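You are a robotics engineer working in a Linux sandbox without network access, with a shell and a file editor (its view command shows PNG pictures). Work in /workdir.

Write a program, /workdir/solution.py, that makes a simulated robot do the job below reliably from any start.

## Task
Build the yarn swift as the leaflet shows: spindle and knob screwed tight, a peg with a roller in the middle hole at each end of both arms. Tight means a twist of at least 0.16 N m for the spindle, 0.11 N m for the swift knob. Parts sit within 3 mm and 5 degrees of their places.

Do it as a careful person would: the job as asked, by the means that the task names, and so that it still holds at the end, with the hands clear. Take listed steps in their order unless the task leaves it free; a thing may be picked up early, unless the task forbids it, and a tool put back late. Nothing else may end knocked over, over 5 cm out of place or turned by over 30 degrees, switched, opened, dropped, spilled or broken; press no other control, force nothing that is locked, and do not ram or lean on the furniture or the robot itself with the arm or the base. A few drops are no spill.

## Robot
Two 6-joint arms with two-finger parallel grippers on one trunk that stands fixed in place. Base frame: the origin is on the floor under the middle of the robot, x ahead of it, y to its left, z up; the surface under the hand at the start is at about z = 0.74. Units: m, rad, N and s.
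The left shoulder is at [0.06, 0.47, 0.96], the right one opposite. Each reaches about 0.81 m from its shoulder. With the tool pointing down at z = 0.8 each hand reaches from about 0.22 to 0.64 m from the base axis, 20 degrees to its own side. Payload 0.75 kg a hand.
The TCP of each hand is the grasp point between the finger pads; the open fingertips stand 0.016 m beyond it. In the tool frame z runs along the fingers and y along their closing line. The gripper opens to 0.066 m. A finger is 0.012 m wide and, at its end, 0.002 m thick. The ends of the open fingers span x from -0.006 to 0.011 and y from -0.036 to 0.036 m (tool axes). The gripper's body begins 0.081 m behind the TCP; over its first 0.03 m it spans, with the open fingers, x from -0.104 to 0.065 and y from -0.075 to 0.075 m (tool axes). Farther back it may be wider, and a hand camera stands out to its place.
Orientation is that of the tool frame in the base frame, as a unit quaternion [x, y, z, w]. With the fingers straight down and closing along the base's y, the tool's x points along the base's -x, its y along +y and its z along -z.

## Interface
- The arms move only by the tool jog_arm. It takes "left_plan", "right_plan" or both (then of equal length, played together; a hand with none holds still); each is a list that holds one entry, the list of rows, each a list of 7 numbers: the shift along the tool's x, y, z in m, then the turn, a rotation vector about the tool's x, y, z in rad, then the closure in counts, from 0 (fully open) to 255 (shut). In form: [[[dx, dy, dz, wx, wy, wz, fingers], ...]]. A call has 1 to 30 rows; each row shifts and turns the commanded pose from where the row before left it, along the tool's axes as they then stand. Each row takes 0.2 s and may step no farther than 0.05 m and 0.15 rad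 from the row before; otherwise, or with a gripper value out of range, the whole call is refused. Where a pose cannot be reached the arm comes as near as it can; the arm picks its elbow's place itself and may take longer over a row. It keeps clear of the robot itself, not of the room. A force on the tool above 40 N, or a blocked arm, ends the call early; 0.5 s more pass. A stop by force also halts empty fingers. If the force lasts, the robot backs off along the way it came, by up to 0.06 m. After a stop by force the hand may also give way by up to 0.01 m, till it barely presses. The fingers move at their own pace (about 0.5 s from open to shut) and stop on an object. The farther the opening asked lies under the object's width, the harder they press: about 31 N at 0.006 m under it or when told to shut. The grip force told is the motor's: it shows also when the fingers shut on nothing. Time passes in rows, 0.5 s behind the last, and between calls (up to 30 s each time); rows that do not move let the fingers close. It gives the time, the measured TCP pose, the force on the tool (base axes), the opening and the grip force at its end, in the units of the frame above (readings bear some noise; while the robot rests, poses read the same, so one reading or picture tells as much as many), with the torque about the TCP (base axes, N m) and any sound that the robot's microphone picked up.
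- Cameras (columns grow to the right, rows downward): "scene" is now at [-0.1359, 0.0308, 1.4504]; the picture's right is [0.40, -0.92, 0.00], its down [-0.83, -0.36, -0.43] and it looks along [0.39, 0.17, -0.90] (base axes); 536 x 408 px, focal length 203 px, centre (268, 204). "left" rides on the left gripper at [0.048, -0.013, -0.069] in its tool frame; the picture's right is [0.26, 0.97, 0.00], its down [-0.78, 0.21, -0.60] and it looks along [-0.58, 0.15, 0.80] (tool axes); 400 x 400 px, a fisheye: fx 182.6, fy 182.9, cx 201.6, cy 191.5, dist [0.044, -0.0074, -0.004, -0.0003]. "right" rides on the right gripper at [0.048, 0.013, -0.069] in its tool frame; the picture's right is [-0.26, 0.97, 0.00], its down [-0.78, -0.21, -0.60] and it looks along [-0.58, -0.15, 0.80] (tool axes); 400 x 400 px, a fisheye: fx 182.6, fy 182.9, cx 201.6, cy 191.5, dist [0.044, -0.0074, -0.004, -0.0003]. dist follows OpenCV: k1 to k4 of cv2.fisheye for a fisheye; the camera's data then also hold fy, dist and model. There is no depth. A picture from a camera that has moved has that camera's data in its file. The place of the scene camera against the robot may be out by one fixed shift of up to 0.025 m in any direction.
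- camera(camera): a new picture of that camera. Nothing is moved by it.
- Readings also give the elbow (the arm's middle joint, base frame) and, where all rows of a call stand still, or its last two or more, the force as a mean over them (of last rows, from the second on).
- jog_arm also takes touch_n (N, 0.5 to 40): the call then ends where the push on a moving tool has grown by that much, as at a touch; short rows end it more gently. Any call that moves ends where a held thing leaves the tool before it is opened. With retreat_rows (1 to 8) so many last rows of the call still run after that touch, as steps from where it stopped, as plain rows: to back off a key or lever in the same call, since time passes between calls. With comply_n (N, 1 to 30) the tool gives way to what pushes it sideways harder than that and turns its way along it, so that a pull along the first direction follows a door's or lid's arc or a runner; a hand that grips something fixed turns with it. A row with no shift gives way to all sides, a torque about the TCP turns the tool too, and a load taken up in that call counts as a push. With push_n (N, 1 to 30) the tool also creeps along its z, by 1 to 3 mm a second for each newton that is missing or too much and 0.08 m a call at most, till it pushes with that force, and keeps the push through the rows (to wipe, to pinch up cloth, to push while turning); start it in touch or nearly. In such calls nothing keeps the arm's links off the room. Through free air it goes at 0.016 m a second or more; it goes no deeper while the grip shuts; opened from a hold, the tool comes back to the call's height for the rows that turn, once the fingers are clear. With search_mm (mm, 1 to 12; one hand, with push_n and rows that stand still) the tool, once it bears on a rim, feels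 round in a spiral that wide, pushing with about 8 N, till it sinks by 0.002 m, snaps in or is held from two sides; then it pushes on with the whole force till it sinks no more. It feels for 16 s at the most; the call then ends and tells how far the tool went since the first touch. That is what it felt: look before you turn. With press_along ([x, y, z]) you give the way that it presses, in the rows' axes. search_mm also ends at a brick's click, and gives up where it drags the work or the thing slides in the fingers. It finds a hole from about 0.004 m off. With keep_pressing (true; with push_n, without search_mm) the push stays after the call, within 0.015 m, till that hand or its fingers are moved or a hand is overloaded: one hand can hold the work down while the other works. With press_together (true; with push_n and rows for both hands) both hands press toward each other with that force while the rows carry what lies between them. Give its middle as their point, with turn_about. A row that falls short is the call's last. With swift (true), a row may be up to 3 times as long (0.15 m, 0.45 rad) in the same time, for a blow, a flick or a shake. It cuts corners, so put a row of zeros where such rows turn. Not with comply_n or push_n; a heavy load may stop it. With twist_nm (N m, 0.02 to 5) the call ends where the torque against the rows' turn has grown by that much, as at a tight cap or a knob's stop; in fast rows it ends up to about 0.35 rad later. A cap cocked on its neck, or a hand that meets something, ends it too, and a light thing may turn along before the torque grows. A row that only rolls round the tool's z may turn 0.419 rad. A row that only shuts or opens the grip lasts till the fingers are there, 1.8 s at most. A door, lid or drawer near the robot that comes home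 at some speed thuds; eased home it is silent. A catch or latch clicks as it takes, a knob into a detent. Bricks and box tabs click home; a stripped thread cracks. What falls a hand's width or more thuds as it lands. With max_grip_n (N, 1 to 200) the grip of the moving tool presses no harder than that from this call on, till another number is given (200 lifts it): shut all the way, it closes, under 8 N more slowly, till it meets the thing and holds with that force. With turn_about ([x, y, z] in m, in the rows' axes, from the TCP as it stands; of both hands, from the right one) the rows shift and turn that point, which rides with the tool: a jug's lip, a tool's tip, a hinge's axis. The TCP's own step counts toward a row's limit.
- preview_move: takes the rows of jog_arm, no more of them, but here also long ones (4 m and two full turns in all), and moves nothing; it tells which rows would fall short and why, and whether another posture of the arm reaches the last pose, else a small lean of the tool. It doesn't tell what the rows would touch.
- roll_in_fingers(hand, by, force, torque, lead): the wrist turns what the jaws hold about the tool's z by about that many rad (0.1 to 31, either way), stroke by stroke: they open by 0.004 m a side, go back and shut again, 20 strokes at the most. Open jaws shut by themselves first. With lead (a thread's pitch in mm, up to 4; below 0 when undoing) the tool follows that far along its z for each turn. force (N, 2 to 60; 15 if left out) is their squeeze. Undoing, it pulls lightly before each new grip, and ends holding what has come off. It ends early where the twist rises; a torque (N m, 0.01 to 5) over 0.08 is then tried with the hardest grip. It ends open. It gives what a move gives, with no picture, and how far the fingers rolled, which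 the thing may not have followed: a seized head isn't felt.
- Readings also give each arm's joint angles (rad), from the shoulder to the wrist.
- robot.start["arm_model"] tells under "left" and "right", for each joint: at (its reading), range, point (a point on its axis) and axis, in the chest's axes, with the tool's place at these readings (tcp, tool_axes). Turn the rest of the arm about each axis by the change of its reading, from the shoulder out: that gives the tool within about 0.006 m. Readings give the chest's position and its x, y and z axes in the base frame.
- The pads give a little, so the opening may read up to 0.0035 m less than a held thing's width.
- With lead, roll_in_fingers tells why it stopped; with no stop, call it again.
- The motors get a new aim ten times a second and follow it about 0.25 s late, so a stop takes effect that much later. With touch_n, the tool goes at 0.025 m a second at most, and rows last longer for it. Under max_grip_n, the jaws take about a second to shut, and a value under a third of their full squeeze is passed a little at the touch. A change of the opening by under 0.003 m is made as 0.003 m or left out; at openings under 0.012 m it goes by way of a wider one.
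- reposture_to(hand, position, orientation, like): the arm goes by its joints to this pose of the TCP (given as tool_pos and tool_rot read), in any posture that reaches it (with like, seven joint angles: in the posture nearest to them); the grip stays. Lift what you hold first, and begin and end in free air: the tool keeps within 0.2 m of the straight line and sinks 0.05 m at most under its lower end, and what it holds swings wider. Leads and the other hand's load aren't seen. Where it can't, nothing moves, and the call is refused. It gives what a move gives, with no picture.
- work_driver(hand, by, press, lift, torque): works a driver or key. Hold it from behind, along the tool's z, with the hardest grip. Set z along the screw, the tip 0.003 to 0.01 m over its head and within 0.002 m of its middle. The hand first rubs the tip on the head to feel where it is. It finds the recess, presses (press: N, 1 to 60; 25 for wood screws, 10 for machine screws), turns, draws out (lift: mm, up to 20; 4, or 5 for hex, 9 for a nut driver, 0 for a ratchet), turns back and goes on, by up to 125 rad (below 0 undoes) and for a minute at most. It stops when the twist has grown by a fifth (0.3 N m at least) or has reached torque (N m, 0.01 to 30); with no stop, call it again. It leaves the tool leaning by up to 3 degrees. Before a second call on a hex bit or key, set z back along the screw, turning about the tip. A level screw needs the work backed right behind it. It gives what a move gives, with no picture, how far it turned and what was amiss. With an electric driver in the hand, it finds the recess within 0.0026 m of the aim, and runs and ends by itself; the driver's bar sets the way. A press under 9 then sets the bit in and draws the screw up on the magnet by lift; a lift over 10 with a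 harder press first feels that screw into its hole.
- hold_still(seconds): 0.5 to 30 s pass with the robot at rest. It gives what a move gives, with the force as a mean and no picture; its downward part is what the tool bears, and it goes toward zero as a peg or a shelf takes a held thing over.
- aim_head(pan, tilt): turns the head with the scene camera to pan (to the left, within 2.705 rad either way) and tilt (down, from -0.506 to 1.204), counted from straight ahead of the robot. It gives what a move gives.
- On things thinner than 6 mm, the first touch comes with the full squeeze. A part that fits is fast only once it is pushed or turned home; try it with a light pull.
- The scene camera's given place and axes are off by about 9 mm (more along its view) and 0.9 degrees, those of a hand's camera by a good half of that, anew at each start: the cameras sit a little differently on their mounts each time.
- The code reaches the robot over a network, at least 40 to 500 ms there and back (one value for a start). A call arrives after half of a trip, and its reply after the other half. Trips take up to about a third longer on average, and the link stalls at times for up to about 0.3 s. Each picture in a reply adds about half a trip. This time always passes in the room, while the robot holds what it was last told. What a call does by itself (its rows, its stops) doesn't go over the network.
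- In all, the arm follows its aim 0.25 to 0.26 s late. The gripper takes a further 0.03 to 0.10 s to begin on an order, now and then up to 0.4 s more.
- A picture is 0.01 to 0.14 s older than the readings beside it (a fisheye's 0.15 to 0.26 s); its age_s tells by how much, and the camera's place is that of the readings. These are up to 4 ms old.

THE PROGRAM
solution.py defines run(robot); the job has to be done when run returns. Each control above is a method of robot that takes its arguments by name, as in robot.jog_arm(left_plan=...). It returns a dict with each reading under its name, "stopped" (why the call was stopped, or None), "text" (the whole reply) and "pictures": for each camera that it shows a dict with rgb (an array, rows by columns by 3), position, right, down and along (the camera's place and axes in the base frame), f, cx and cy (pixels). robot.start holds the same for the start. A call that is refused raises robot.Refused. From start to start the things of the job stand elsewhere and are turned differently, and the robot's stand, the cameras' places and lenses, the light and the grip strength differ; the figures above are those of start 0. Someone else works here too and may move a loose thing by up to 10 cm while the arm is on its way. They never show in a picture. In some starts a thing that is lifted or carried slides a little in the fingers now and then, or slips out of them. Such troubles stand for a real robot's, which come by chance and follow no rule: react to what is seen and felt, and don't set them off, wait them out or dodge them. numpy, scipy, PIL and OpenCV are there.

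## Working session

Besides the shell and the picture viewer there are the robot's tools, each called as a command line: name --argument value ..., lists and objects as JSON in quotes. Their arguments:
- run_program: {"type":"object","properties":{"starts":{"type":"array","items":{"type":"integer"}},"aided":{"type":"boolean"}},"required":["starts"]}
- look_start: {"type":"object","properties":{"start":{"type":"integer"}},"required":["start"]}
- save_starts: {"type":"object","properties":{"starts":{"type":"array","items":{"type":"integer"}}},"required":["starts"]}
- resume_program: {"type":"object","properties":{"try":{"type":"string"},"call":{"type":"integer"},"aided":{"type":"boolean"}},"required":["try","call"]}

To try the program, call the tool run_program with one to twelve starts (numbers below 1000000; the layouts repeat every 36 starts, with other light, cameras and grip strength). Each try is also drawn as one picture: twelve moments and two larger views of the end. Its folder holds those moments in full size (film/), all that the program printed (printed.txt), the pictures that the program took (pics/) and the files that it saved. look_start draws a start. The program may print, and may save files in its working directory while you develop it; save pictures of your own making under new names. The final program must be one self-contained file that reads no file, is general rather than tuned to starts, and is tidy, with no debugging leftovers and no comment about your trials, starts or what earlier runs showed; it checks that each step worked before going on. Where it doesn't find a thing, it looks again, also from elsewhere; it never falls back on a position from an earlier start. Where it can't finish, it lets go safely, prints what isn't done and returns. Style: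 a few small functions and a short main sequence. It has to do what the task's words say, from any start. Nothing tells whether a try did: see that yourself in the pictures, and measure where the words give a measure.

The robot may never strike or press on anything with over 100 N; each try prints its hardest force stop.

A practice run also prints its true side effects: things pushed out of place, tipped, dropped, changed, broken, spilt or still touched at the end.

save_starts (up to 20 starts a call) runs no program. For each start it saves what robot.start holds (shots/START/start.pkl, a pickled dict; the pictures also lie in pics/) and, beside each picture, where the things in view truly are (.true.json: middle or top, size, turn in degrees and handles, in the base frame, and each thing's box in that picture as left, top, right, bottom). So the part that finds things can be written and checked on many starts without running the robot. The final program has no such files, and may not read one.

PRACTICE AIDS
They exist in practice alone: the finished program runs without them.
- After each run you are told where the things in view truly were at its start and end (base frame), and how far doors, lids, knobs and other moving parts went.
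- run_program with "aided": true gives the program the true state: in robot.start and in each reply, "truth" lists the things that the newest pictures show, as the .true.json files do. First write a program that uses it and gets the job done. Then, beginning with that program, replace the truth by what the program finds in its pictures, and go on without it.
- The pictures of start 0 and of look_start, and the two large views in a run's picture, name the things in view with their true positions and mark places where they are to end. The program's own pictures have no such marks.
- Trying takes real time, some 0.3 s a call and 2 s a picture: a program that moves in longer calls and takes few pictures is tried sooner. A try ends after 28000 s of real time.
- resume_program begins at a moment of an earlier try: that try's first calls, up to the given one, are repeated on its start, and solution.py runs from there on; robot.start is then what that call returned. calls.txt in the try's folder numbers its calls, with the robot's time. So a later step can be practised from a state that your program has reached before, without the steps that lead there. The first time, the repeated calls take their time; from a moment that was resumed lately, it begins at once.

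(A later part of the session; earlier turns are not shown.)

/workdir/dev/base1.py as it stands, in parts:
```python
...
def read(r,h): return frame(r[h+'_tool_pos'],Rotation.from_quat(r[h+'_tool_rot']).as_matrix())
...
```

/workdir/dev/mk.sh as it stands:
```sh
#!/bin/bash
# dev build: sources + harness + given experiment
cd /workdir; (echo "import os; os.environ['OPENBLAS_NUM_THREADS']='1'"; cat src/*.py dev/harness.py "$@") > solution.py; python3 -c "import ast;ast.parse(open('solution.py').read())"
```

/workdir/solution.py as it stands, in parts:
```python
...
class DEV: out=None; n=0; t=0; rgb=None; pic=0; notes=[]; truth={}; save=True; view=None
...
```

```bash
cd /workdir && cat src/g_find.py src/h_skills.py
```

```text
# ---------------------------------------------------------------- finding parts

STRIDE = 3 * MM  # of the maps in which parts are sought


def unexplained(view, bodies):
    """A mask of the pixels that show neither the robot nor one of these bodies."""
    pixels = np.mgrid[:400:2, :400:2].T.reshape(-1, 2) + .5
    clear = view.inside(pixels) & (cast(view, pixels, [PLATE, view.hand, *bodies])[1] < 0)
    return cv2.resize(clear.reshape(200, 200).astype(np.float32), (400, 400))


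def footprints(part, pose):
    """Masks, seen from above, of a part's first solid, of all of it and of a band around it."""
    half = int(norm(part.high - part.low) / 2 / STRIDE) + 6
    masks = np.zeros((len(part.solids), 2 * half + 1, 2 * half + 1), np.float32)
    for mask, solid in zip(masks, part.solids):
        corners = (apply(pose, solid.corners)[:, :2] * .95 / STRIDE + half).round().astype(np.int32)
        cv2.fillConvexPoly(mask, cv2.convexHull(corners), 1)
    whole = masks.max(0)
    return masks[0], whole, cv2.dilate(whole, disc(5 * CELL)) - cv2.dilate(whole, disc(2 * CELL))


def sightings(view, part, clear, needed):
    """Poses on the table, the likeliest first, where a patch of the part's colour has its size."""
    colour, bare = part.solids[0].colour[:3], bareness(view.image)
    hue_leeway = .07 + .25 * norm(unit(colour) - unit(np.ones(3)))
    coloured = np.max([resemblance(view.image, look, hue_leeway, .48) for look in view.looks(colour)], 0)
    uneven = cv2.morphologyEx(np.log(view.image.mean(2) + .05), cv2.MORPH_GRADIENT, np.ones((3, 3)))
    layers = np.dstack([coloured, 1 - bare * np.interp(uneven, (.08, .2), (1, 0)), bare]) * clear[..., None]
    layers[..., 1:] += .5 - .5 * clear[..., None]
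    ground = view.camera.pose[:2, 3] + STRIDE * np.mgrid[-150:151, -150:151].T
    near = norm(ground - view.camera.pose[:2, 3], axis=2) < .3
    found = []
    for lying, yaws in postures(part):
        top = apply(resting(part, np.zeros(2), 0., lying), part.solids[0].corners)[:, 2].max() - lying * part.high[0]
        maps = view.sample(view.project(np.dstack([ground, np.full(near.shape, top)])), layers)
        for yaw in yaws:
            masks = footprints(part, resting(part, np.zeros(2), yaw, lying))
            if maps[..., 0].sum() < .5 * masks[0].sum():
                break
            score = near * np.prod([cv2.filter2D(maps[..., k], -1, mask / mask.sum()) for k, mask in enumerate(masks)], 0)
            for _ in range(2):
                spot = ground.reshape(-1, 2)[score.argmax()]
                found.append((score.max(), resting(part, spot, yaw, lying)))
                score[norm(ground - spot, axis=2) < .03] = 0
    found.sort(key=lambda sighting: -sighting[0])
    DEV.scores = [round(float(s), 2) for s, _ in found[:3]]  #dev
    return [pose for score, pose in found[:3] if score > needed]


def postures(part):
    """The ways in which a part can rest: whether it lies on its side, and the headings that look different."""
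    if part.kind in OBLONG:
        return [(False, np.arange(0, 180, 4) * DEG)]
    return [(False, [0.])] * (part.kind not in (SPINDLE, PEG)) + [(True, np.arange(0, 360, 15) * DEG)] * (part.kind == SPINDLE or part.handled)


def distinctness(view, part, others):
    """How far (0 to 1) the picture has the part's colours within its outline and bare table around it."""
    corners = view.project(apply(part.pose, lattice(part.low, part.high, .05))).round().astype(int)
    (left, top), (right, bottom) = (corners.min(0) - 8).clip(0, 390), (corners.max(0) + 8).clip(10, 400)
    pixels = np.mgrid[left:right, top:bottom].T
    _, owner, colour = cast(view, np.vstack(pixels), [part, *others, PLATE, view.hand])
    owner = np.where(view.inside(pixels), owner.reshape(pixels.shape[:2]), 99)
    seen, own = view.sample(pixels), (owner == 0).astype(np.uint8)
    core = cv2.distanceTransform(own, cv2.DIST_L2, 3).clip(1, 2) - 1
    band = (cv2.distanceTransform(1 - own, cv2.DIST_L2, 3) < 6) & (owner != 0)
    open_ = band & (cv2.distanceTransform((owner < 0).astype(np.uint8), cv2.DIST_L2, 3) > 2)
    hidden = band & (owner > len(others)) & (part.kind not in OBLONG)
    alike = norm(unit(seen) - unit(view.looks(colour.reshape(seen.shape))), axis=3).min(0) < .14
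    within = (core * alike * (1 - resemblance(seen, np.full(3, .9), .04, .3))).sum() / (core.sum() + 1)
    around = ((bareness(seen) * open_).sum() + 20) / (open_.sum() + .5 * hidden.sum() + 20)
    DEV.shares = np.round([within, around], 2).tolist()  #dev
    return min(within, around)


def spot(view, part, needed):
    """Seeks a part in the picture, and takes its place from there if outline and colours fit."""
    world, rack = part.world, part.world.all(RACK)[0]
    others = [other for other in world.known(but=part.family()) if not other.missing]
    places = [(None, pose, ON_TABLE * 4 if pose[2, 2] > .7 else spread(4, 4, 4, 4, 4, 8))
              for pose in sightings(view, part, unexplained(view, others), needed - (.3 if part.kind in (*OBLONG, SPINDLE) else .4))]
    if part.kind in (PEG, SPINDLE) and rack.shown and not rack.missing:
        holes = [rack.pose @ frame((x * MM, 0, 4 * MM)) for x in RACK_HOLES]
        places[:0] = [(rack, hole, spread(.2, .2, .2, .7, .7, 0)) for hole in holes
                      if all(norm(gap(hole, other.pose)[:3]) > .01 for other in others if other is not rack)]
    if part.handled and part.seat.parent:
        places += [(part.seat.parent, part.seat.over(part.seat.pose, share * part.seat.entry), spread(1, 1, 6, lean, lean, 3))
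                   for share, lean in ((0, 3), (.45, 3), (.9, 14))]
    for parent, pose, doubt in places:
        memory = world.memory()
        part.put(parent, pose, doubt)
        if parent is None:
            part.tie_to(view.camera)
        DEV.shares = None  #dev
        fits = part in world.fit(view, [part], needed - .15 * (part.kind in OBLONG))
        confirmed = fits and (parent or part.shown > 15 and distinctness(view, part, others) > needed)
        if fits: say('SPOT', part.kind, DEV.scores, part.shown, part.found, (part.centre / MM).round(), DEV.shares, confirmed)  #dev
        if confirmed:
            for member in part.family():
                member.missing = part is rack and member is not rack
            return
        world.recall(memory)


LOOKALIKES = {KNOB: OBLONG, SPINDLE: (ROLLER, RACK), PEG: (RACK, PALE)}


def spot_missing(view, world, needed):
    """Seeks the parts that are missing or fit badly, the large ones first, but none while one that looks like it is missing."""
    for part in sorted(world.parts, key=lambda part: -np.prod(part.high - part.low) * (part.kind not in LOOKALIKES)):
        doubtful = part.missing or part.shown > 25 and part.found < .6 and not part.handled
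        if doubtful and not any(other.missing and other.kind in LOOKALIKES.get(part.kind, ()) for other in world.parts):
            spot(view, part, needed)


def tell_feet_apart(view, world):
    """Weighs which of the two dark bars has its notch up, and swaps their names if need be."""
    pair = world.all(BASE) + world.all(FOOT)
    for part, other in (pair, pair[::-1]):
        for sign, solids in ((1, part.solids), (-1, other.solids)):
            edges = outline(view, [Body(solids, part.pose)], world.known(but=[part]))
            edges = edges[abs(edges["local"][:, 0]) < .02]
            if len(edges) and part.found > .5 and not part.missing:
                part.votes += sign * edges["weight"] @ (match(view, edges, edges["pixel"], 1)[1] - .5)
    say('VOTES', [round(float(part.votes)) for part in pair])  #dev
    if pair[0].votes + pair[1].votes < 0 and not any(part.parent for part in pair):
        for part, kind in zip(pair, (FOOT, BASE)):
            part.kind, part.solids, part.votes = kind, SHAPES[kind], -part.votes


def map_table(view, world):
    """Notes where the table is bare; what else stands on it counts as high, and the wide leaflet as leaning back."""
    ground = np.dstack([CORNER + CELL * np.mgrid[:GRID[1], :GRID[0]].T, np.full(GRID, TABLE)])
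    near = norm(ground - view.camera.pose[:3, 3], axis=2) < .6
    world.bare += near * view.sample(view.project(ground), bareness(view.image) * unexplained(view, []))
    bare = cv2.morphologyEx((world.bare > .9).astype(np.uint8), cv2.MORPH_OPEN, disc(8 * MM))
    bare |= cv2.dilate((heights_of(world.known()) > TABLE + MM).astype(np.uint8), disc(8 * MM))
    bare = cv2.morphologyEx(bare, cv2.MORPH_CLOSE, disc(.02))
    rim = max(cv2.findContours(bare, cv2.RETR_EXTERNAL, cv2.CHAIN_APPROX_SIMPLE)[0], key=cv2.contourArea)
    table = cv2.fillConvexPoly(np.zeros_like(bare), cv2.convexHull(rim), 1)
    standing = cv2.morphologyEx(table & ~bare, cv2.MORPH_OPEN, disc(.02)) * (ground[..., 0] > .4)
    inward = cv2.distanceTransform(standing, cv2.DIST_L2, 5) * CELL
    leaflet = cv2.distanceTransform((inward < .07).astype(np.uint8), cv2.DIST_L2, 5) * CELL < .11
    heights = np.where(leaflet, (.02 + 2 * inward).clip(0, .3), .2) * standing
    world.backdrop = (TABLE + heights + 2 * MM * (1 - (table & bare))).astype(np.float32)


# ---------------------------------------------------------------- looking around

# Places of the hand (x, y and yaw in degrees) from which the cameras see all of the table.
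POSTS = [(.34, .82, 0), (.48, .8, 90), (.5, .58, 90), (.58, .6, 0), (.33, .47, 0), (.48, .4, -90), (.55, .2, 0),
         (.43, .17, -90), (.32, .12, 0), (.32, -.05, 0), (.32, -.28, 0), (.45, -.33, 90), (.55, -.14, 0), (.42, -.12, 90)]


def facing(arm, point, yaw=0., tilt=0.):
    """A pose with the fingers down, tilted away from the shoulder."""
    away = heading(point - shoulder(arm.side))
    return frame(point) @ turned(Z, away) @ turned(Y, -tilt * DEG) @ turned(Z, yaw * DEG - away) @ DOWN


def park(arm):
    rest = facing(arm, np.array([.38, .12 + .48 * arm.side, .97]))
    if norm(gap(arm.pose, rest)[:3]) > .05:
        travel(arm, rest)


def go(arm, pose):
    """Clears the other hand away and moves this one to a pose in free air."""
    park(next(other for other in arm.world.arms if other is not arm))
    travel(arm, pose)
    arm.regain_aim()


def look_from(world, x, y, yaw, needed=.7):
    """Seeks the missing parts from high over a place, or from as near to it as a hand comes."""
    arm = world.arms[int(y < 0)]
    away = np.array([max(x, .3), y, .96]) - shoulder(arm.side)
    go(arm, facing(arm, shoulder(arm.side) + unit(away) * min(norm(away), .58), yaw, 15 * (norm(away) > .54)))
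    arm.grip(WIDE)
    view = arm.picture()
    world.follow(view)
    spot_missing(view, world, needed)
    tell_feet_apart(view, world)
    return view


def find_missing(world):
    """Looks for missing parts where they last were, then all over the table, each round from other places."""
    for needed, shift in ((.7, (-.02, .03, 25)), (.62, (.03, -.04, -25)), (.55, (-.05, 0, 50))):
        last_seen = [(*part.centre[:2], yaw) for yaw in (0, 80) for part in world.known() if part.missing]
        for post in last_seen[:4] + POSTS[::-1]:
            missing = [part.kind for part in world.parts if part.missing]
            if not missing:
                return
            say('MISSING', missing)  #dev
            look_from(world, *np.add(post, shift), needed)
    raise DeadEnd(f"the {missing[0]} is not to be found")


# ---------------------------------------------------------------- handling a part

GRIPPED = spread(.8, .3, .6, .2, .5, .3)  # how far a part may shift as the fingers shut on it
IN_FINGERS = spread(.25, .03, .25, .05, .25, .05)  # and then between two looks
IN_SEAT = spread(.5, .5, 1.5, 1, 1, 1)
PLAY = {BASE: 1.5 * ON_TABLE, RACK: 2 * ON_TABLE, FOOT: spread(.1, .1, 0, 0, 0, .7),
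        PALE: spread(.1, .1, .1, 1, 1, 3), RED: spread(.1, .1, 0, .2, .2, .7)}
RETRIES = np.array([(0, 0), (1.5, 0), (-1.5, 0), (0, 1.5), (0, -1.5)]) * MM  # shifts across the tool


class Seat:
    """Where a part belongs on another one, or on the table; entry is the height in mm at which they first meet."""

    def __init__(self, parent, local, entry=0.):
        self.parent, self.local, self.entry = parent, local, entry * MM

    pose = Node.pose

    def over(self, pose, height):
        """A pose drawn back along the seat's axis."""
        return frame(height * (self.pose[:3, 2] if self.parent else Z)) @ pose

    def miss(self, part):
        """The step from the nearest of the part's right poses to its actual one."""
        return min((gap(twin, part.pose) for twin in twins(part, self.pose)), key=norm)

    def has(self, part):
        miss = self.miss(part)
        near = norm(miss[:3]) < (2.8 if self.parent else 15) * MM and norm(miss[3:5]) < 4.5 * DEG
        return near and part.parent is self.parent and not part.missing

    def receive(self, arm, tool):
        """Lowers the held part until the tool has this pose, feeling around where it catches.

        Tells if it is in, or so far in that it slides home by itself.
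        """
        roller, height, stirs = arm.load.kind == ROLLER, height_over(arm, tool), 0
        guided = max(self.entry - (40 if roller else 8) * MM, 2.5 * MM) if self.parent else np.inf
        while height > 1.2 * MM:
            step = min(9 * MM, height + MM)
            arm.line(self.over(tool, height - step), .003)
            before, height = height, height_over(arm, tool)
            say('sink', 0, height / MM, mm(gap(self.over(tool, height), arm.pose)), arm.force)  #dev
            while before - height < .45 * step:
                if height < guided or stirs == 3:
                    return height < guided
                stirs += 1
                stir(arm, self.over(tool, height + MM), (3 + 2 * stirs if roller else 1.5 + stirs) * MM)
                before, height = height, height_over(arm, tool)
                say('sink', stirs, height / MM, mm(gap(self.over(tool, height), arm.pose)), arm.force)  #dev
        arm.run(arm.joints_for(np.array([tool] * 3)), 4 if self.parent and not roller else 1)
        return True

    def expect(self, part):
        """Notes where a part should come to rest once it is let go."""
        pose = part.pose @ raised(DOWN, part.high[2]) if part.pose[2, 2] < -.7 else part.pose
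        if self.parent:
            upright = turn_onto(pose[:3, 2], self.pose[:3, 2]) @ pose[:3, :3]
            part.put(self.parent, frame(self.pose[:3, 3], upright), IN_SEAT + abs(self.miss(part)[2]) * np.eye(6)[2] / 2)
        elif pose[2, 2] < .7:
            part.put(None, resting(part, part.centre, heading(pose[:3, 2]), True), spread(5, 5, .3, .5, .5, 5), part.centre)
        else:
            part.put(None, resting(part, part.centre, heading(pose[:3, 0])), ON_TABLE)


def height_over(arm, tool):
    return apply(arm.pose, TIP)[2] - apply(tool, TIP)[2]


def stir(arm, tool, radius):
    """Circles and twists about a pose while pushing down lightly."""
    turns = np.arange(1, 25) * np.pi / 4
    steps = np.c_[np.cos(turns), np.sin(turns), np.zeros((24, 3)), 8 * np.sin(turns * .6)]
    arm.run(arm.joints_for(nudge(tool, steps * radius * np.sin(turns / 6)[:, None])), 4)


def top_of(part):
    return max(apply(member.pose, solid.corners)[:, 2].max() for member in part.family() for solid in member.solids)


def unsettle(part, scale=1.):
    """Allows for the shifts that a touch brings about in all that is joined to this part."""
    for member in part.lineage()[-1].family():
        if member.kind in PLAY:
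            member.loosen(scale * PLAY[member.kind])


def sees(arm, part, scale):
    """Looks whether a part is where it is thought to be; a larger shift is believed only if it fits clearly better."""
    world, view, held = arm.world, arm.picture(), part.parent is arm
    doubt = IN_FINGERS if held else IN_SEAT if part.parent or part.pose[2, 2] < .7 else ON_TABLE
    before, fits = world.memory(), []
    for scale, belief in zip((scale, 8, 25) if held else (scale, 4, 10), (1, .72, .65)):
        world.recall(before)
        part.loosen(scale * doubt, TIP if held else None)
        if fits and isinstance(part.parent, Part):
            unsettle(part)
        found = (part in world.follow(view)) * part.found
        fits.append((found * belief, world.memory()))
        if found > (.65 if held else .5):
            break
    merit, memory = max(fits, key=lambda fit: fit[0])
    if merit != fits[0][0] or merit < .35: say('NOT SEEN' if merit < .35 else 'SHIFTED', part.kind, part.shown, [round(float(f[0]), 2) for f in fits])  #dev
    world.recall(memory if merit > .35 else fits[0][1])
    return merit > .35


def lose(part):
    """Gives a part up for lost, and with it the block that it stood in."""
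    root = part.lineage()[-1]
    for member in root.family() if root.kind == RACK else [part]:
        member.missing = root.parent is None
    part.mishaps += 1
    raise Trouble(f"the {part.kind} is not where it was thought to be")


def see(arm, part, scale):
    if not sees(arm, part, scale):
        lose(part)


def see_from_both_sides(arm, part):
    above = arm.pose
    for side in (1, -1):
        arm.line(above @ frame((.01, side * .045, 0)))
        sees(arm, part, 0)
    arm.line(above)


def reach_for(arm, part, grasp):
    """Brings the open fingers down around a part."""
    over = min(top_of(part) - apply(part.pose @ grasp, TIP)[2], .035) + .012
    arm.grip(HOLDS[part.kind][3] + 16 * MM)
    go(arm, raised(part.pose @ grasp, over + .04))
    see(arm, part, 0)
    for trust in (1, .5):
        arm.approach(raised(part.pose @ grasp, over), trust)
    see(arm, part, .3)
    part.handled = True
    for height in (.009, .004, 0):
        arm.line(raised(part.pose @ grasp, height), .005, .5 if height else 0)
        miss = apply(arm.pose, TIP) - apply(part.pose @ grasp, TIP)
        say('at grasp', miss / MM)  #dev
        if miss[2] > height + 5 * MM:
            part.mishaps += 1
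            raise Trouble(f"the fingers have met something beside the {part.kind}")


def squared(part, tool):
    """The pose of a part once the shutting pads have centred it and turned its long axis their way."""
    along, height = HOLDS[part.kind][:2]
    across, axis = tool[:3, 1], part.pose[:3, 0 if along else 2]
    held = min(apply(part.pose, np.array([(along, 0, height), (-along, 0, height)])), key=lambda point: norm(point - tool[:3, 3]))
    turn = turn_onto(axis, unit(axis - axis @ across * across))
    return frame(held - (held - tool[:3, 3]) @ across * across, turn) @ frame(-held) @ part.pose


def take(arm, part, grasp):
    """Grips a part and lifts it clear."""
    reach_for(arm, part, grasp)
    arm.grip(0)
    say('GRIP', part.kind, arm.opening / MM)  #dev
    unsettle(part)
    if abs(arm.opening + 1.5 * MM - HOLDS[part.kind][3]) > 4 * MM:
        lose(part)
    part.put(arm, squared(part, arm.pose), GRIPPED, TIP)
    arm.line(raised(arm.pose, .035), .005)
    sees(arm, part, 0)


def line_up(arm, part, seat, twin, shift):
    """Holds the part just over its seat; gives the tool's pose with the part in place."""
    for attempt in range(7):
        if seat.parent and attempt > 1:
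            unsettle(seat.parent, .25)
        (see if seat.parent else sees)(arm, part, 1)
        if seat.parent and seat.parent.lineage()[-1].missing:
            raise Trouble("the swift is not where it was")
        tool = seat.pose @ twin @ inv(part.local)
        aside = shift @ [np.cross(tool[:3, 1], -Z), tool[:3, 1]]
        tool, miss = frame(aside) @ tool, apply(inv(seat.pose), (part.pose @ inv(twin))[:3, 3] - aside)
        say('LINE UP', miss / MM, gap(seat.pose, part.pose @ inv(twin))[3:] / DEG)  #dev
        if attempt > 1 and norm(miss[:2]) < (.5 + .12 * attempt) * MM or attempt and not seat.parent:
            break
        arm.approach(seat.over(tool, seat.entry + (.004 if attempt else .012)), 1 / min(attempt + 1, 3))
    return tool


def let_go(arm, part, seat):
    """Opens the fingers, draws the hand up and sees where the part has come to rest."""
    arm.line(arm.pose)
    seat.expect(part)
    unsettle(part)
    arm.grip(arm.opening + 14 * MM)
    arm.line(raised(arm.pose, .055), .01)
    see(arm, part, 0)


def put_down(arm, part, seat):
    """Takes the held part to its seat and lowers it, each time a little elsewhere until it goes in."""
    options = twins(part, seat.pose)
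    tools = options @ inv(part.local)
    cost = strain(arm, tools, arm.opening + 12 * MM, Relief(arm.world, but=part.family()))
    if cost.min() >= NEVER:
        raise Trouble(f"the {part.kind} cannot be put in place as it is held")
    twin = inv(seat.pose) @ options[cost.argmin()]
    go(arm, seat.over(tools[cost.argmin()], seat.entry + .035))
    for shift in RETRIES:
        if part.kind == ROLLER and seat.parent:  # from straight above, it hides its peg
            sees(arm, part, 1)
            seat.parent.loosen(spread(0, 0, 0, .7, .7, 0))
            see_from_both_sides(arm, seat.parent)
        if seat.receive(arm, line_up(arm, part, seat, twin, shift)):
            let_go(arm, part, seat)
            say('PLACED', part.kind, mm(seat.miss(part)))  #dev
            return
        say('RETRY', part.kind)  #dev
        arm.line(seat.over(arm.pose, seat.entry + .025 - seat.miss(part)[2]), .005)
        part.loosen(GRIPPED * (1, 1, 1, 1, 6, 1), TIP)
        unsettle(seat.parent)
    raise Trouble(f"the {part.kind} does not go in")


def easiest(places, cost):
    if not places:
        raise DeadEnd("there is no room on the table")
    return Seat(None, min(places, key=cost))


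def set_aside(arm):
    """Puts what a hand holds on the table, wherever that is easiest."""
    part, relief = arm.load, Relief(arm.world, but=arm.load.family())
    put_down(arm, part, easiest(stopovers(part, relief), lambda place: strain(
        arm, twins(part, place) @ inv(part.local), arm.opening + 12 * MM, relief).min()))


def back_off(world):
    """After a mishap, lifts the hands clear and gives up for lost what they no longer hold."""
    for arm in world.arms:
        if arm.load:
            arm.take_in(arm.robot.hold_still(seconds=1))
        if (part := arm.load) and arm.opening < EMPTY:
            part.put(None, resting(part, part.centre, heading(part.pose[:3, 0])), ON_TABLE)
            part.missing = True
        if not arm.load and arm.closure == 255:
            arm.grip(arm.opening + 12 * MM)
        if arm.pose[2, 3] < .94:
            arm.run(arm.joints_for(raised(arm.pose, [.01, .02, .03, .04])).clip(LOWEST + .15, HIGHEST))
        arm.regain_aim()
    unsettle(world.all(BASE)[0])


def persist(world, attempt, times=8):
    """Repeats an attempt until it tells that its work is done, backing off after each mishap."""
    trouble = None
    for _ in range(times):
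        try:
            if trouble:
                back_off(world)
            trouble = None
            if attempt():
                return
        except Trouble as mishap:
            trouble = mishap
            say('TROUBLE', trouble)  #dev
    raise DeadEnd(trouble or "it does not come out right")


def make_way(part, goal):
    """Moves aside as little as it takes for a hand to get at a part."""
    world = part.world
    block = world.all(RACK)[0].family() * (part.lineage()[-1].kind != RACK)
    small = [other for other in world.known(but=[part]) if other.parent is None and other.kind not in OBLONG]
    for others in (small, block, small + block):
        cost, arm, grasp, _ = route(part, goal, without=others)
        if cost < NEVER:
            break
    else:
        raise DeadEnd(f"no hand can get the {part.kind} to its place")
    points = apply(part.pose @ grasp, np.vstack([HOUSING, finger_points(WIDE)]))
    hand = Body([Solid(points[points[:, 2] < TABLE + .11] / MM, "finger", step=999)], np.eye(4))
    for other in others:
        if other.parent is None and Relief(world, but=world.known(but=other.family())).room(points, .01) < 4 * MM:
            relief = Relief(world, but=other.family(), more=[hand])
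            first = holds(other, other.pose, Relief(world, but=other.family())).min(2)
            say('MAKE WAY', other.kind)  #dev
            bring(other, easiest(stopovers(other, relief), lambda place: (first + holds(other, place, relief).min(2)).min()))


def bring(part, seat):
    """Gets a part to its seat, from wherever it is, and the peg block back if that had to make way."""
    world, part.seat, goals = part.world, seat, []
    block, homes = world.all(RACK)[0], []

    def attempt():
        if part.parent not in world.arms:
            find_missing(world)
            if seat.has(part):
                return True
            cost, arm, grasp, stop = route(part, seat.pose)
            if cost >= NEVER:
                homes.append(Seat(None, block.pose))
                return make_way(part, seat.pose)
            goals[:] = [seat if stop is None else Seat(None, stop)] * 3
            take(arm, part, grasp)
        if goals:
            put_down(part.parent, part, goals.pop())
        else:
            set_aside(part.parent)
        return seat.has(part)

    persist(world, attempt, 12)
    if homes and part is not block:
        bring(block, homes[0])
    checkpoint(world, 'done ' + part.kind)  #dev
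```

```bash
cd /workdir && cat src/i_work.py src/j_main.py dev/harness.py
```

```text
# ---------------------------------------------------------------- screwing, pressing and turning

SWING = 2.6  # rad that the wrist turns to either side


def stroke(arm, part, level, push, idle, goal, step):
    """Grips a screw part anew and turns it clockwise until the twist beyond the idle one reaches the goal.

    Gives the highest such twist that was felt steadily, and adds the readings of free running to idle.
    """
    def tools(angles):
        point = np.r_[part.pose[:2, 3], part.parent.pose[2, 3] + level]
        return frame(point) @ turned(Z, heading(point - shoulder(arm.side)) + angles) @ DOWN @ frame(-TIP)

    if norm(apply(arm.pose, TIP) - apply(tools(0), TIP)) > .01:
        go(arm, raised(tools(SWING), .1))
        arm.grip(HOLDS[part.kind][3] + 16 * MM)
        see(arm, part, 0)
    else:
        arm.run(arm.joints_for(raised(tools(np.arange(SWING, arm.joints[5] - .14, -.14)[::-1]), .003)))
    arm.approach(raised(tools(SWING), .02), .5)
    see(arm, part, .3)
    arm.approach(tools(SWING), .5)
    arm.grip(0)
    angle, best, heavy = SWING, 0., 0.
    while angle > step - SWING and best < goal and heavy < 1.2:
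        arm.run(arm.joints_for(tools(angle - step * np.array([1, 2, 3]) / 3)), push)
        angle, twist = angle - step, arm.twist - np.median(idle)
        if twist > .07:
            twist = arm.steady_twist() - np.median(idle)
        if twist > .06:
            best, heavy, step = max(best, twist), heavy + step, .1
            say('twist', angle, twist, arm.force, (apply(arm.pose, TIP)[2] - TABLE) / MM)  #dev
        elif not heavy:
            idle.append(arm.twist)
    say('STROKE', part.kind, part.local[2, 3] / MM, 'turned', SWING - angle, 'idle', np.median(idle), 'best', best, arm.force, (apply(arm.pose, TIP)[2] - TABLE) / MM, arm.opening / MM)  #dev
    arm.line(arm.pose)
    arm.grip(HOLDS[part.kind][3] + 16 * MM)
    unsettle(part)
    return best


def screw_tight(arm, part, home, level, push, needed):
    """Screws a part down to its home height until two strokes have felt more than the needed twist."""
    idle, twists = [.04], []

    def attempt():
        goal, left = needed + max(.065 - .01 * len(twists), .01), part.local[2, 3] - home * MM
        twists.append(stroke(arm, part, level * MM, push, idle, goal, .1 if twists else .25 if left < 2 * MM else .42))
        if twists[-1] < .1:
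            twists.clear()
            part.local = raised(part.local, -np.clip(left, 0, .8 * MM))
        return sum(twist > goal for twist in twists) > 1 and part.local[2, 3] < (home + 2) * MM

    persist(arm.world, attempt, 20)
    arm.line(raised(arm.pose, top_of(part) + .02 - apply(arm.pose, TIP)[2]), .01)
    see(arm, part, .3)
    checkpoint(arm.world, 'tight ' + part.kind)  #dev


class Hole(Seat):
    """A peg's tight hole in one of the swift's arms, which dips under a push."""

    def __init__(self, bar, x):
        super().__init__(bar, at(4, 0, x), 16)

    def has(self, peg):
        """Whether the peg stands in the hole, deep or not."""
        miss = self.miss(peg)
        return peg.parent is self.parent and not peg.missing and norm(miss[:2]) < 4 * MM and norm(miss[3:5]) < 12 * DEG

    def bear_down(self, arm, tool, most, wiggle):
        """Pushes harder and harder toward this pose of the tool, going along with the dip; tells if the peg went in."""
        hub, mouth = apply(self.parent.pose, .01 * Z), apply(self.pose, .01 * Z)
        axis, turns = unit(np.cross(Z, mouth - hub)), np.arange(1, 13) * np.pi / 4
        leans = frame(R=rot(np.c_[np.cos(turns), np.sin(turns), 0 * turns] * np.sin(turns / 3)[:, None] * wiggle * DEG))

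        def dipped(degrees, height, lean=np.eye(4)):
            return frame(hub) @ turned(axis, degrees * DEG) @ frame(mouth - hub) @ lean @ frame(-mouth) @ raised(tool, height)

        proud = height_over(arm, tool)
        arm.run(arm.joints_for(dipped(np.linspace(1, 4.5, 6), proud)))
        for push in np.arange(2, most + 1, 1.5):
            dip = 5 + .15 * push
            arm.run(arm.joints_for(dipped(dip, height_over(arm, dipped(dip, 0)), leans)), push)
            proud = height_over(arm, dipped(dip, 0))
            say('press', push, proud / MM, arm.force, near_truth(self.pose[:3, 3]))  #dev
            if proud < -4 * MM or push > 6 and proud > 14.5 * MM:
                break
        arm.run(arm.joints_for(dipped(np.linspace(dip - 1, .5, 6), proud)))
        return proud < 14.5 * MM

    def receive(self, arm, tool):
        arm.line(raised(tool, 11 * MM), .003)
        return self.bear_down(arm, tool, 14, 3)

    def expect(self, peg):
        peg.put(self.parent, raised(self.pose, MM), spread(.2, .2, 3, 1.5, 1.5, 0))


def press(peg, hole):
    """Pushes a peg, which the grip could not get all the way in, on with the shut fingertips."""
    world, top = peg.world, apply(hole.pose, peg.high * Z)
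    ways = [(arm, facing(arm, top, heading(top - shoulder(arm.side)) / DEG, tilt) @ frame(-TIP - X * min(tilt / 2, 4) * MM))
            for arm in world.arms for tilt in (0, 8, 16, 24, 32, 40)]
    relief = Relief(world, but=[peg])
    arm, tool = min(ways, key=lambda way: strain(way[0], raised(way[1], [.05]), 0, relief) + norm(way[0].pose[:3, 3] - top))

    def over_top(height):
        return frame(apply(peg.pose, peg.high * Z) - top + height * Z) @ tool

    go(arm, over_top(.035))
    see_from_both_sides(arm, peg)
    say('PRESSED', mm(hole.miss(peg)), near_truth(top))  #dev
    if abs(hole.miss(peg)[2]) < 2 * MM or not hole.has(peg):
        return hole.has(peg)
    arm.grip(0)
    for trust in (1, .5):
        arm.approach(over_top(.025), trust)
    see(arm, peg, .3)
    arm.approach(over_top(.004), .5)
    arm.line(over_top(-.002), .002)
    hole.bear_down(arm, over_top(-hole.miss(peg)[2]), 21.5, .7)
    arm.line(raised(tool, .045), .006)
    arm.grip(.03)
    hole.expect(peg)
    unsettle(peg)
    see(arm, peg, 0)
    return False


def turn_arms(arm, pale, yaw):
    """Turns the swift's arms, one of them between the open fingers, to this heading on the base."""
    def attempt():
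        angle = wrap(yaw - heading(pale.local[:3, 0]))
        if abs(angle) < 3 * DEG:
            return True
        hub = frame(pale.pose[:3, 3]) @ turned(Z, heading(pale.pose[:3, 0]))
        cages = turned(Z, np.arange(4) * np.pi / 2)[:, None] @ frame((.075, 0, .011)) @ turned(Z, [0, np.pi]) @ DOWN @ frame(-TIP)
        arcs = hub @ turned(Z, angle * np.sin(np.linspace(0, np.pi / 2, int(abs(angle) / .06) + 4))) @ np.vstack(cages)[:, None]
        relief = Relief(arm.world)
        arc = arcs[np.argmin(strain(arm, arcs[:, 0], .045, relief) + strain(arm, raised(arcs, .1), .045, relief).max(1))]
        grasp = inv(pale.pose) @ arc[0]
        go(arm, raised(arc[0], .05))
        arm.grip(.05)
        see(arm, pale, 0)
        arm.approach(raised(pale.pose @ grasp, .02), 1)
        arm.line(pale.pose @ grasp, .005)
        arm.grip(.031)
        pale.local = pale.local @ turned(Z, angle)
        arm.run(arm.joints_for(arc))
        arm.grip(.05)
        arm.line(raised(arm.pose, .05), .01)
        unsettle(pale)
        see(arm, pale, 0)
        say('TURNED', heading(pale.local[:3, 0]) / DEG)  #dev

    persist(arm.world, attempt)


# ---------------------------------------------------------------- the place for the swift

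def at(z, yaw=0, x=0):
    return frame((x * MM, 0, z * MM)) @ turned(Z, yaw * DEG)


def choose_site(base, foot):
    """A pose for the base where the arms can turn, both hands reach one end, and little has to be moved."""
    world = base.world
    small = [part for part in world.parts if part.kind not in OBLONG and part.parent is None]
    spots = lattice((.39, .04, TABLE), (.5, .34, TABLE), .01)
    sites = frame(spots)[:, None] @ turned(Z, np.arange(-200, -20, 7.5) * DEG)
    fixed, everything = Relief(world, but=[base, foot, *small, *world.all(SPINDLE)]), Relief(world, but=[base, *small])
    sweep = np.vstack(apply(turned(Z, np.arange(120) * 3 * DEG), lattice((.06, 0, .06), (.196, 0, .06), .02)))
    cost = 2. * ~everything.bare_under(base, sites, .02)
    for margin, price in ((.008, NEVER), (.016, 1), (.03, .3)):
        cost += price * ((fixed.room(spots[:, None] + sweep, margin) < 0)[:, None] | ~fixed.bare_under(base, sites, margin)
                         | ~fixed.bare_under(foot, sites @ at(0, 90), margin))
    offsets = abs(apply(inv(sites), np.array([part.centre for part in small]))[..., :2])
    cost += .4 * ((offsets.max(-1) < .19) & (offsets.min(-1) < .055)).sum(-1)
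    for point, side, reach in ((.15 * X, -1, .55), (0 * X, 1, .5)):
        cost += 12 * (norm((apply(sites, point[None]) - shoulder(side))[..., 0, :2], axis=-1) - reach).clip(0)
    say('SITE', cost.min(), mm(gap(np.eye(4), np.vstack(sites)[cost.argmin()])))  #dev
    if cost.min() >= NEVER:
        raise DeadEnd("there is no room for the swift")
    return np.vstack(sites)[cost.argmin()]


def built_before(part, site):
    """The pose that a loose part will have in the swift, and the relief once all that comes before it is in place."""
    places = [(BASE, at(0)), (FOOT, at(0, 90)), (SPINDLE, at(7)), (SLEEVE, at(36)), (THRUST, at(56)), (PALE, at(64)),
              (RED, at(64, 90)), (WASHER, at(84)), (KNOB, at(101))]
    places += [(kind, at(z, yaw) @ at(0, 0, 150)) for kind, z in ((PEG, 68), (ROLLER, 84)) for yaw in (90, 180, 270, 0)]
    bodies = [Body(SHAPES[kind], site @ local) for kind, local in places]
    turn = max(number for number, (kind, _) in enumerate(places) if kind == part.kind)
    return bodies[turn].pose, Relief(part.world, but=[part], more=bodies[:turn])


def lay_ready(part, site, in_the_way=False):
    """Moves a part to where it will be easy to fetch, unless it is that already and not in the way."""
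    goal, then = built_before(part, site)
    first, last = holds(part, part.pose, Relief(part.world, but=[part])).min(2), holds(part, goal, then).min(2)
    staying = (holds(part, part.pose, then).min(2) + last).min() + NEVER * in_the_way
    if staying < 3:
        return
    places, best = stopovers(part, then), (staying, None)
    for place in places:
        there = holds(part, place, then).min(2)
        best = min(best, (min((first + there).min(), 5) / 2 + min((there + last).min(), 9 + there.min()), place), key=lambda way: way[0])
    say('ASIDE', part.kind, staying, len(places), best[0])  #dev
    if best[1] is not None:
        bring(part, Seat(None, best[1]))
    elif in_the_way:
        raise DeadEnd(f"there is no room to put the {part.kind} aside")


def clear_site(world, site):
    """Moves aside the parts that lie where the stand will be."""
    for part in world.parts[::-1]:
        if part.kind not in (BASE, PALE, RED, RACK) and part.parent is None:
            ground = CORNER + CELL * np.argwhere(heights_of([part]).T > TABLE + MM)
            x, y = abs((ground - site[:2, 3]) @ site[:2, :2]).T
            covered = (x < .145) & (y < .029) | (part.kind != FOOT) & ((y < .145) & (x < .029) | (np.hypot(x, y) < .075))
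            if covered.any():
                lay_ready(part, site, in_the_way=True)


# ---------------------------------------------------------------- the job

def survey(world):
    """find the parts"""
    posts = list(POSTS)

    def attempt():
        while posts:
            map_table(look_from(world, *posts.pop(0)), world)
        find_missing(world)
        return True

    for arm in world.arms:
        arm.regain_aim()
        arm.find_camera()
    persist(world, attempt)
    block = world.all(RACK)[0]
    if sum(peg.local[0, 3] for peg in world.all(PEG)) < 0:
        block.turn_round()


def lay_cross(world):
    """lay the cross foot on the base"""
    base, foot = world.all(BASE) + world.all(FOOT)
    site = choose_site(base, foot)
    clear_site(world, site)
    bring(base, Seat(None, site))
    if base.pose[:3, 0] @ site[:3, 0] < 0:
        base.turn_round()
    bring(foot, Seat(base, at(0, 90), 20))


def fit_spindle(world):
    """screw in the spindle"""
    base, spindle = world.all(BASE) + world.all(SPINDLE)
    bring(spindle, Seat(base, at(7), 10))
    screw_tight(world.arms[0], spindle, home=2, level=25, push=6, needed=.16)


def stack_arms(world):
    """put on the sleeve, the washers and the arms"""
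    base, sleeve, thrust, pale, red, washer = (world.all(kind)[0] for kind in (BASE, SLEEVE, THRUST, PALE, RED, WASHER))
    bring(sleeve, Seat(base, at(36), 70))
    bring(thrust, Seat(base, at(56), 50))
    for part in [washer, *world.all(KNOB), *world.all(ROLLER)]:
        lay_ready(part, base.pose)
    bring(pale, Seat(base, at(64), 42))
    if pale.local[0, 0] < 0:
        pale.turn_round()
    bring(red, Seat(pale, at(0, 90), 42))
    bring(washer, Seat(base, at(84), 22))


def fit_knob(world):
    """screw on the knob"""
    base, knob = world.all(BASE) + world.all(KNOB)
    bring(knob, Seat(base, at(101), 5))
    screw_tight(world.arms[0], knob, home=94, level=99, push=3, needed=.11)


def fit_pegs(world):
    """press in the pegs"""
    pale, red = world.all(PALE) + world.all(RED)
    for quarter, peg in enumerate(sorted(world.all(PEG), key=lambda peg: norm(peg.centre - pale.centre))):
        turn_arms(world.arms[0], pale, quarter * np.pi / 2)
        holes = [Hole(bar, x) for bar in (pale, red) for x in (-150, 150)]
        hole = max(holes, key=lambda hole: (inv(pale.parent.pose) @ hole.pose)[0, 3])
        persist(world, lambda: bring(peg, hole) or press(peg, hole), 4)


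def fit_rollers(world):
    """put the rollers on the pegs"""
    pale, rollers = world.all(PALE)[0], world.all(ROLLER)
    for quarter in (3, 2, 1, 0):
        turn_arms(world.arms[0], pale, quarter * np.pi / 2)
        peg = max(world.all(PEG), key=lambda peg: (inv(pale.parent.pose) @ peg.pose)[0, 3])
        seat = Seat(peg, at(20 - peg.local[2, 3] / MM), 69)
        roller = min(rollers, key=lambda roller: holds(roller, roller.pose, Relief(world, but=[roller])).min())
        bring(roller, seat)
        rollers.remove(roller)
    turn_arms(world.arms[0], pale, 0)


def stand_clear(world):
    """set down whatever is still held and take the hands away"""
    def attempt():
        for arm in world.arms:
            if arm.load:
                set_aside(arm)
            park(arm)
        return True

    persist(world, attempt, 3)


STEPS = [survey, lay_cross, fit_spindle, stack_arms, fit_knob, fit_pegs, fit_rollers]


def run(robot):
    world, undone = World(), list(STEPS)
    for name in ("left", "right"):
        Arm(world, robot, name)
    try:
        try:
            while undone:
                undone[0](world)
                del undone[0]
        finally:
            stand_clear(world)
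    except (Trouble, DeadEnd, robot.Refused) as reason:
        print(f"Stopped: {reason}. Not done:", "; ".join(step.__doc__ for step in undone or [stand_clear]))

# ================================================================ development harness
import pickle, os, time, sys, traceback
np.set_printoptions(precision=1, suppress=True, linewidth=200)
class DEV: out=None; n=0; t=0; rgb=None; pic=0; notes=[]; truth={}; save=True; view=None
def say(*a):
    if DEV.out is None: DEV.out=open('log.txt','w')
    print('[%d %.0f]'%(DEV.n,DEV.t),*[round(float(x),3) if isinstance(x,(float,np.floating)) else x for x in a],file=DEV.out,flush=True)
def note(view,edges,found):
    if not DEV.save: return
    if DEV.view is not view: DEV.view=view; DEV.notes=[]
    DEV.notes.append((view.project(edges['point']),found)); k=3
    im=cv2.resize(((DEV.rgb/255.)**.8*255).astype(np.uint8)[:330,:,::-1],None,fx=k,fy=k,interpolation=cv2.INTER_CUBIC)
    for P,F in DEV.notes:
        for p,f in zip(np.round((P+.5)*k-.5).astype(int).tolist(),F): cv2.circle(im,p,1,(0,255,0) if f>.4 else (0,0,255),-1)
    os.makedirs('o',exist_ok=True); cv2.imwrite('o/%04d.jpg'%DEV.pic,im,[cv2.IMWRITE_JPEG_QUALITY,85])
class Logged:
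    def __init__(s,robot):
        s._r=robot; s.start=robot.start; s.Refused=robot.Refused; s._f=open('log.pkl','wb'); s._keep('start',{},robot.start)
    def _keep(s,name,kw,r):
        DEV.t=r.get('t',DEV.t); r=dict(r)
        if name=='camera':
            c=kw['camera']; DEV.rgb=r['pictures'][c]['rgb']; DEV.pic=DEV.n
            r['pictures']={c:{**r['pictures'][c],'rgb':cv2.imencode('.png',DEV.rgb)[1]}}
        if r.get('truth'): DEV.truth=r['truth']
        pickle.dump((name,kw,r),s._f); s._f.flush()
    def __getattr__(s,name):
        if name.startswith('_'): raise AttributeError(name)
        def call(**kw):
            r=getattr(s._r,name)(**kw); DEV.n+=1; s._keep(name,kw,r)
            more={k:v for k,v in kw.items() if not k.endswith('_plan')}
            extra=[l for l in r['text'].split('\n') if l and not l.startswith(('left_','right_','chest','head','t:','left joints','right joints','stopped'))]
            if name!='camera' and (more or extra or r['stopped']): say('CALL',name,more,r['stopped'],' | '.join(extra)[:500])
            return r
        return call
    def __reduce__(s): return (str,('robot',))
def mm(step): return np.r_[step[:3]/MM,step[3:]/DEG]
class Pick(pickle.Pickler):
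    def persistent_id(s,o):
        if isinstance(o,Logged): return 'robot'
        if isinstance(o,type) and globals().get(o.__name__) is o and o.__module__==__name__: return 'class:'+o.__name__
        if isinstance(o,View): return 'none'
        if isinstance(o,np.ndarray) and o.shape==GRID and getattr(DEV,'share',0):
            f=os.path.abspath('c/map%08x.npy'%__import__('zlib').crc32(o.tobytes()))
            os.path.exists(f) or np.save(f,o.astype(np.float32)); return 'map:'+f
        if isinstance(o,list):
            for k,v in SHAPES.items():
                if v is o: return 'shape:'+k
class Unpick(pickle.Unpickler):
    def persistent_load(s,p):
        return s.robot if p=='robot' else None if p=='none' else np.load(p[4:]) if p[:4]=='map:' else globals()[p[6:]] if p[:5]=='class' else SHAPES[p[6:]]
def checkpoint(state,label=''):
    os.makedirs('c',exist_ok=True); say('CHECKPOINT',label)
    with open('c/%04d.pkl'%DEV.n,'wb') as f: Pick(f,1).dump(state)
def restore(path,robot):
    u=Unpick(open(path,'rb')); u.robot=robot; DEV.n=int(path[-8:-4]); return u.load()
def true_pose(t):
    if t['tilt']>45:
        R=rot(Z*t['yaw']*DEG)@rot(X*t['tilt']*DEG)
    else: R=rot(Z*t['yaw']*DEG)
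    return frame(np.array(t['centre'])-R[:,2]*t['size'][2]/2,R)
def start_number(): return int(os.getcwd().split('start')[-1].split('_')[0])
def from_truth(world):
    ts=pickle.load(open('/workdir/dev/allt.pkl','rb'))[start_number()%36]
    for t in ts:
        p=next((p for p in world.all(t['name']) if not p.known),None)
        if p: p.put(None,true_pose(t),spread(2,2,.5,.5,.5,5) if p.kind==SPINDLE else ON_TABLE*.5); p.loose=p.kind==SPINDLE
    t=sorted([t for t in ts if t['name']==PEG],key=lambda t:t['centre'][1])[2]
    world.all(RACK)[0].put(None,frame([*t['centre'][:2],TABLE],rot(Z*t['yaw']*DEG)),ON_TABLE)
    K={0:(.2,-.085),2:(.238,-.257),3:(.26,-.06),6:(.251,-.217),8:(.214,-.04)}
    if start_number()%36 in K: world.all(KNOB)[0].put(None,frame([*K[start_number()%36],TABLE]),ON_TABLE)
def report(world): say('SEEN',' '.join('%s:%.0f/%.2f'%(p.kind.split()[-1] if p.kind not in(PALE,RED,THRUST) else p.kind.split()[0],p.shown,p.found) for p in world.known() if p.shown>8))
_picture,_follow,_say=Arm.picture,World.follow,say
def _look(arm): arm.view=_picture(arm); return _follow(arm.world,arm.view)
def picture(self):
    os.makedirs('c',exist_ok=True)
    with open('c/%04d.pkl'%DEV.n,'wb') as f: Pick(f,1).dump(self.world)
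    return _picture(self)
def follow(self,view):
    DEV.notes=[]; t=time.process_time(); r=_follow(self,view); report(self); say('  wobble',mm(view.camera.parent.local[:6]),'cpu',time.process_time()-t); return r
Arm.picture,World.follow=picture,follow
class Enough(BaseException): pass
DEV.bad=0; DEV.limit=12
def say(*a):
    _say(*a); DEV.bad+={'TROUBLE':1,'MISSING':.15,'RETRY':.4}.get(a[0] if isinstance(a[0],str) else '',0)
    if DEV.bad>DEV.limit: DEV.bad=0; raise Enough('too much trouble')

def all_truth(): return DEV.truth if isinstance(DEV.truth,list) else sum(DEV.truth.values(),[])
def near_truth(p): return [(t['name'][:3],t['centre'],t['tilt']) if t['name']==PEG else t['tilt'] for t in all_truth() if t['name'] in(BASE,PALE) or t['name']==PEG and norm(t['centre'][:2]-p[:2])<.05]
def resume(robot,path):
    world=restore('/workdir/runs/'+path,robot)
    for A in world.arms: A.take_in(robot.start)
    return world
def run(robot):
    robot=Logged(robot); t0=time.time(); DEV.share=1
    if RESUME: world=resume(robot,RESUME)
    else: world=World(); Arm(world,robot,'left'); Arm(world,robot,'right')
    try:
        for step in STEPS[FIRST:LAST]:
            say('STEP',step.__name__,'real %.0f'%(time.time()-t0)); step(world); robot.camera(camera='scene'); checkpoint(world,'after '+step.__name__)
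        stand_clear(world); robot.camera(camera='scene'); say('FINISHED','real %.0f'%(time.time()-t0))
    except (Exception,Enough) as e:
        say('FAILED',traceback.format_exc()[-900:] if not isinstance(e,(Trouble,DeadEnd,Enough)) else e); print('FAILED',e)
RESUME,FIRST,LAST=None,0,None
```

```bash
cd /workdir && cat > dev/final.sh <<'EOF'
#!/bin/bash
# final build: sources without dev lines
cd /workdir; cat src/*.py | grep -v '#dev$' > solution.py; python3 -c "import ast;ast.parse(open('solution.py').read())"; grep -nE '\b(say|DEV|note|checkpoint|mm|near_truth)\(' solution.py; wc solution.py
EOF
bash dev/mk.sh && cat dev/sm.py dev/l && mkdir -p old/ctx7 && cp src/*.py old/ctx7/
```

```text
import sys,glob,re
# sm.py RUN [starts]: one compact paragraph per start
run=int(sys.argv[1])
for d in sorted(glob.glob('/workdir/runs/%03d_start*'%run),key=lambda d:int(d.split('start')[-1].split('_')[0])):
    s=d.split('start')[-1]
    if sys.argv[2:] and s not in sys.argv[2:]: continue
    out=[]
    def add(n,x):
        if out and out[-1][1]==x: out[-1][2]+=1
        else: out.append([n,x,1])
    def sh(t):
        for a,b in (('wooden ',''),('yarn ',''),('swift ',''),('riser ',''),('thrust washer','thrust'),('top ',''),('cross ',''),('the ',''),(' is not where it was thought to be',' lost'),(' cannot be put in place as it is held',' badhold'),('no hand can get ','NOROUTE '),(' to its place','')): t=t.replace(a,b)
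        return t
    for l in open(d+'/log.txt'):
        m=re.match(r'\[(\d+) (\d+)\] (\S+) ?(.*)',l)
        if not m: continue
        n,t,k,r=m.groups()
        if k=='STEP': add(n,'|'+r.split()[0].split('_')[-1].upper())
        elif k=='TROUBLE': add(n,'!'+sh(r)[:40])
        elif k=='MISSING': add(n,'miss '+sh(r).replace("'",''))
        elif k=='NOT': add(n,'ns '+sh(r[5:]).split()[0])
        elif k=='SHIFTED': add(n,'shift '+sh(r).split()[0])
        elif k=='RETRY': add(n,'retry '+sh(r).split()[0])
        elif k=='sink' and r[0] in '23': add(n,'stir'+r[0])
        elif k=='STROKE':
            b=float(r.split('best')[1].split()[0]); add(n,'s' if b<.1 else 'T%.2f'%b)
        elif k=='PRESSED': add(n,'P'+r.replace('[',' ').split()[2])
        elif k in('FAILED','FINISHED'): add(n,k+' '+sh(r)[:60]+' t=%s'%t)
    print('==',s,' '.join(('%s:'%n if x[0] not in 'sT' or x[:2] in('st','sh') else '')+x+('*%d'%c if c>1 else '') for n,x,c in out)[:int(__import__('os').environ.get('W',1500))])
#!/bin/bash
# l run start from to [grep -v pattern]
d=/workdir/runs/$(printf %03d $1)_start$2; awk -v a=$3 -v b=$4 '{n=substr($1,2)+0} n>=a&&n<=b' $d/log.txt | grep -v "wobble\|None stops so far\|reposture_to\|hold_still\|${5:-SEEN\|approach\|SPOT\|VOTES}" | sed 's/  */ /g; s/\[ /[/g' | cut -c1-${W:-200}
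```

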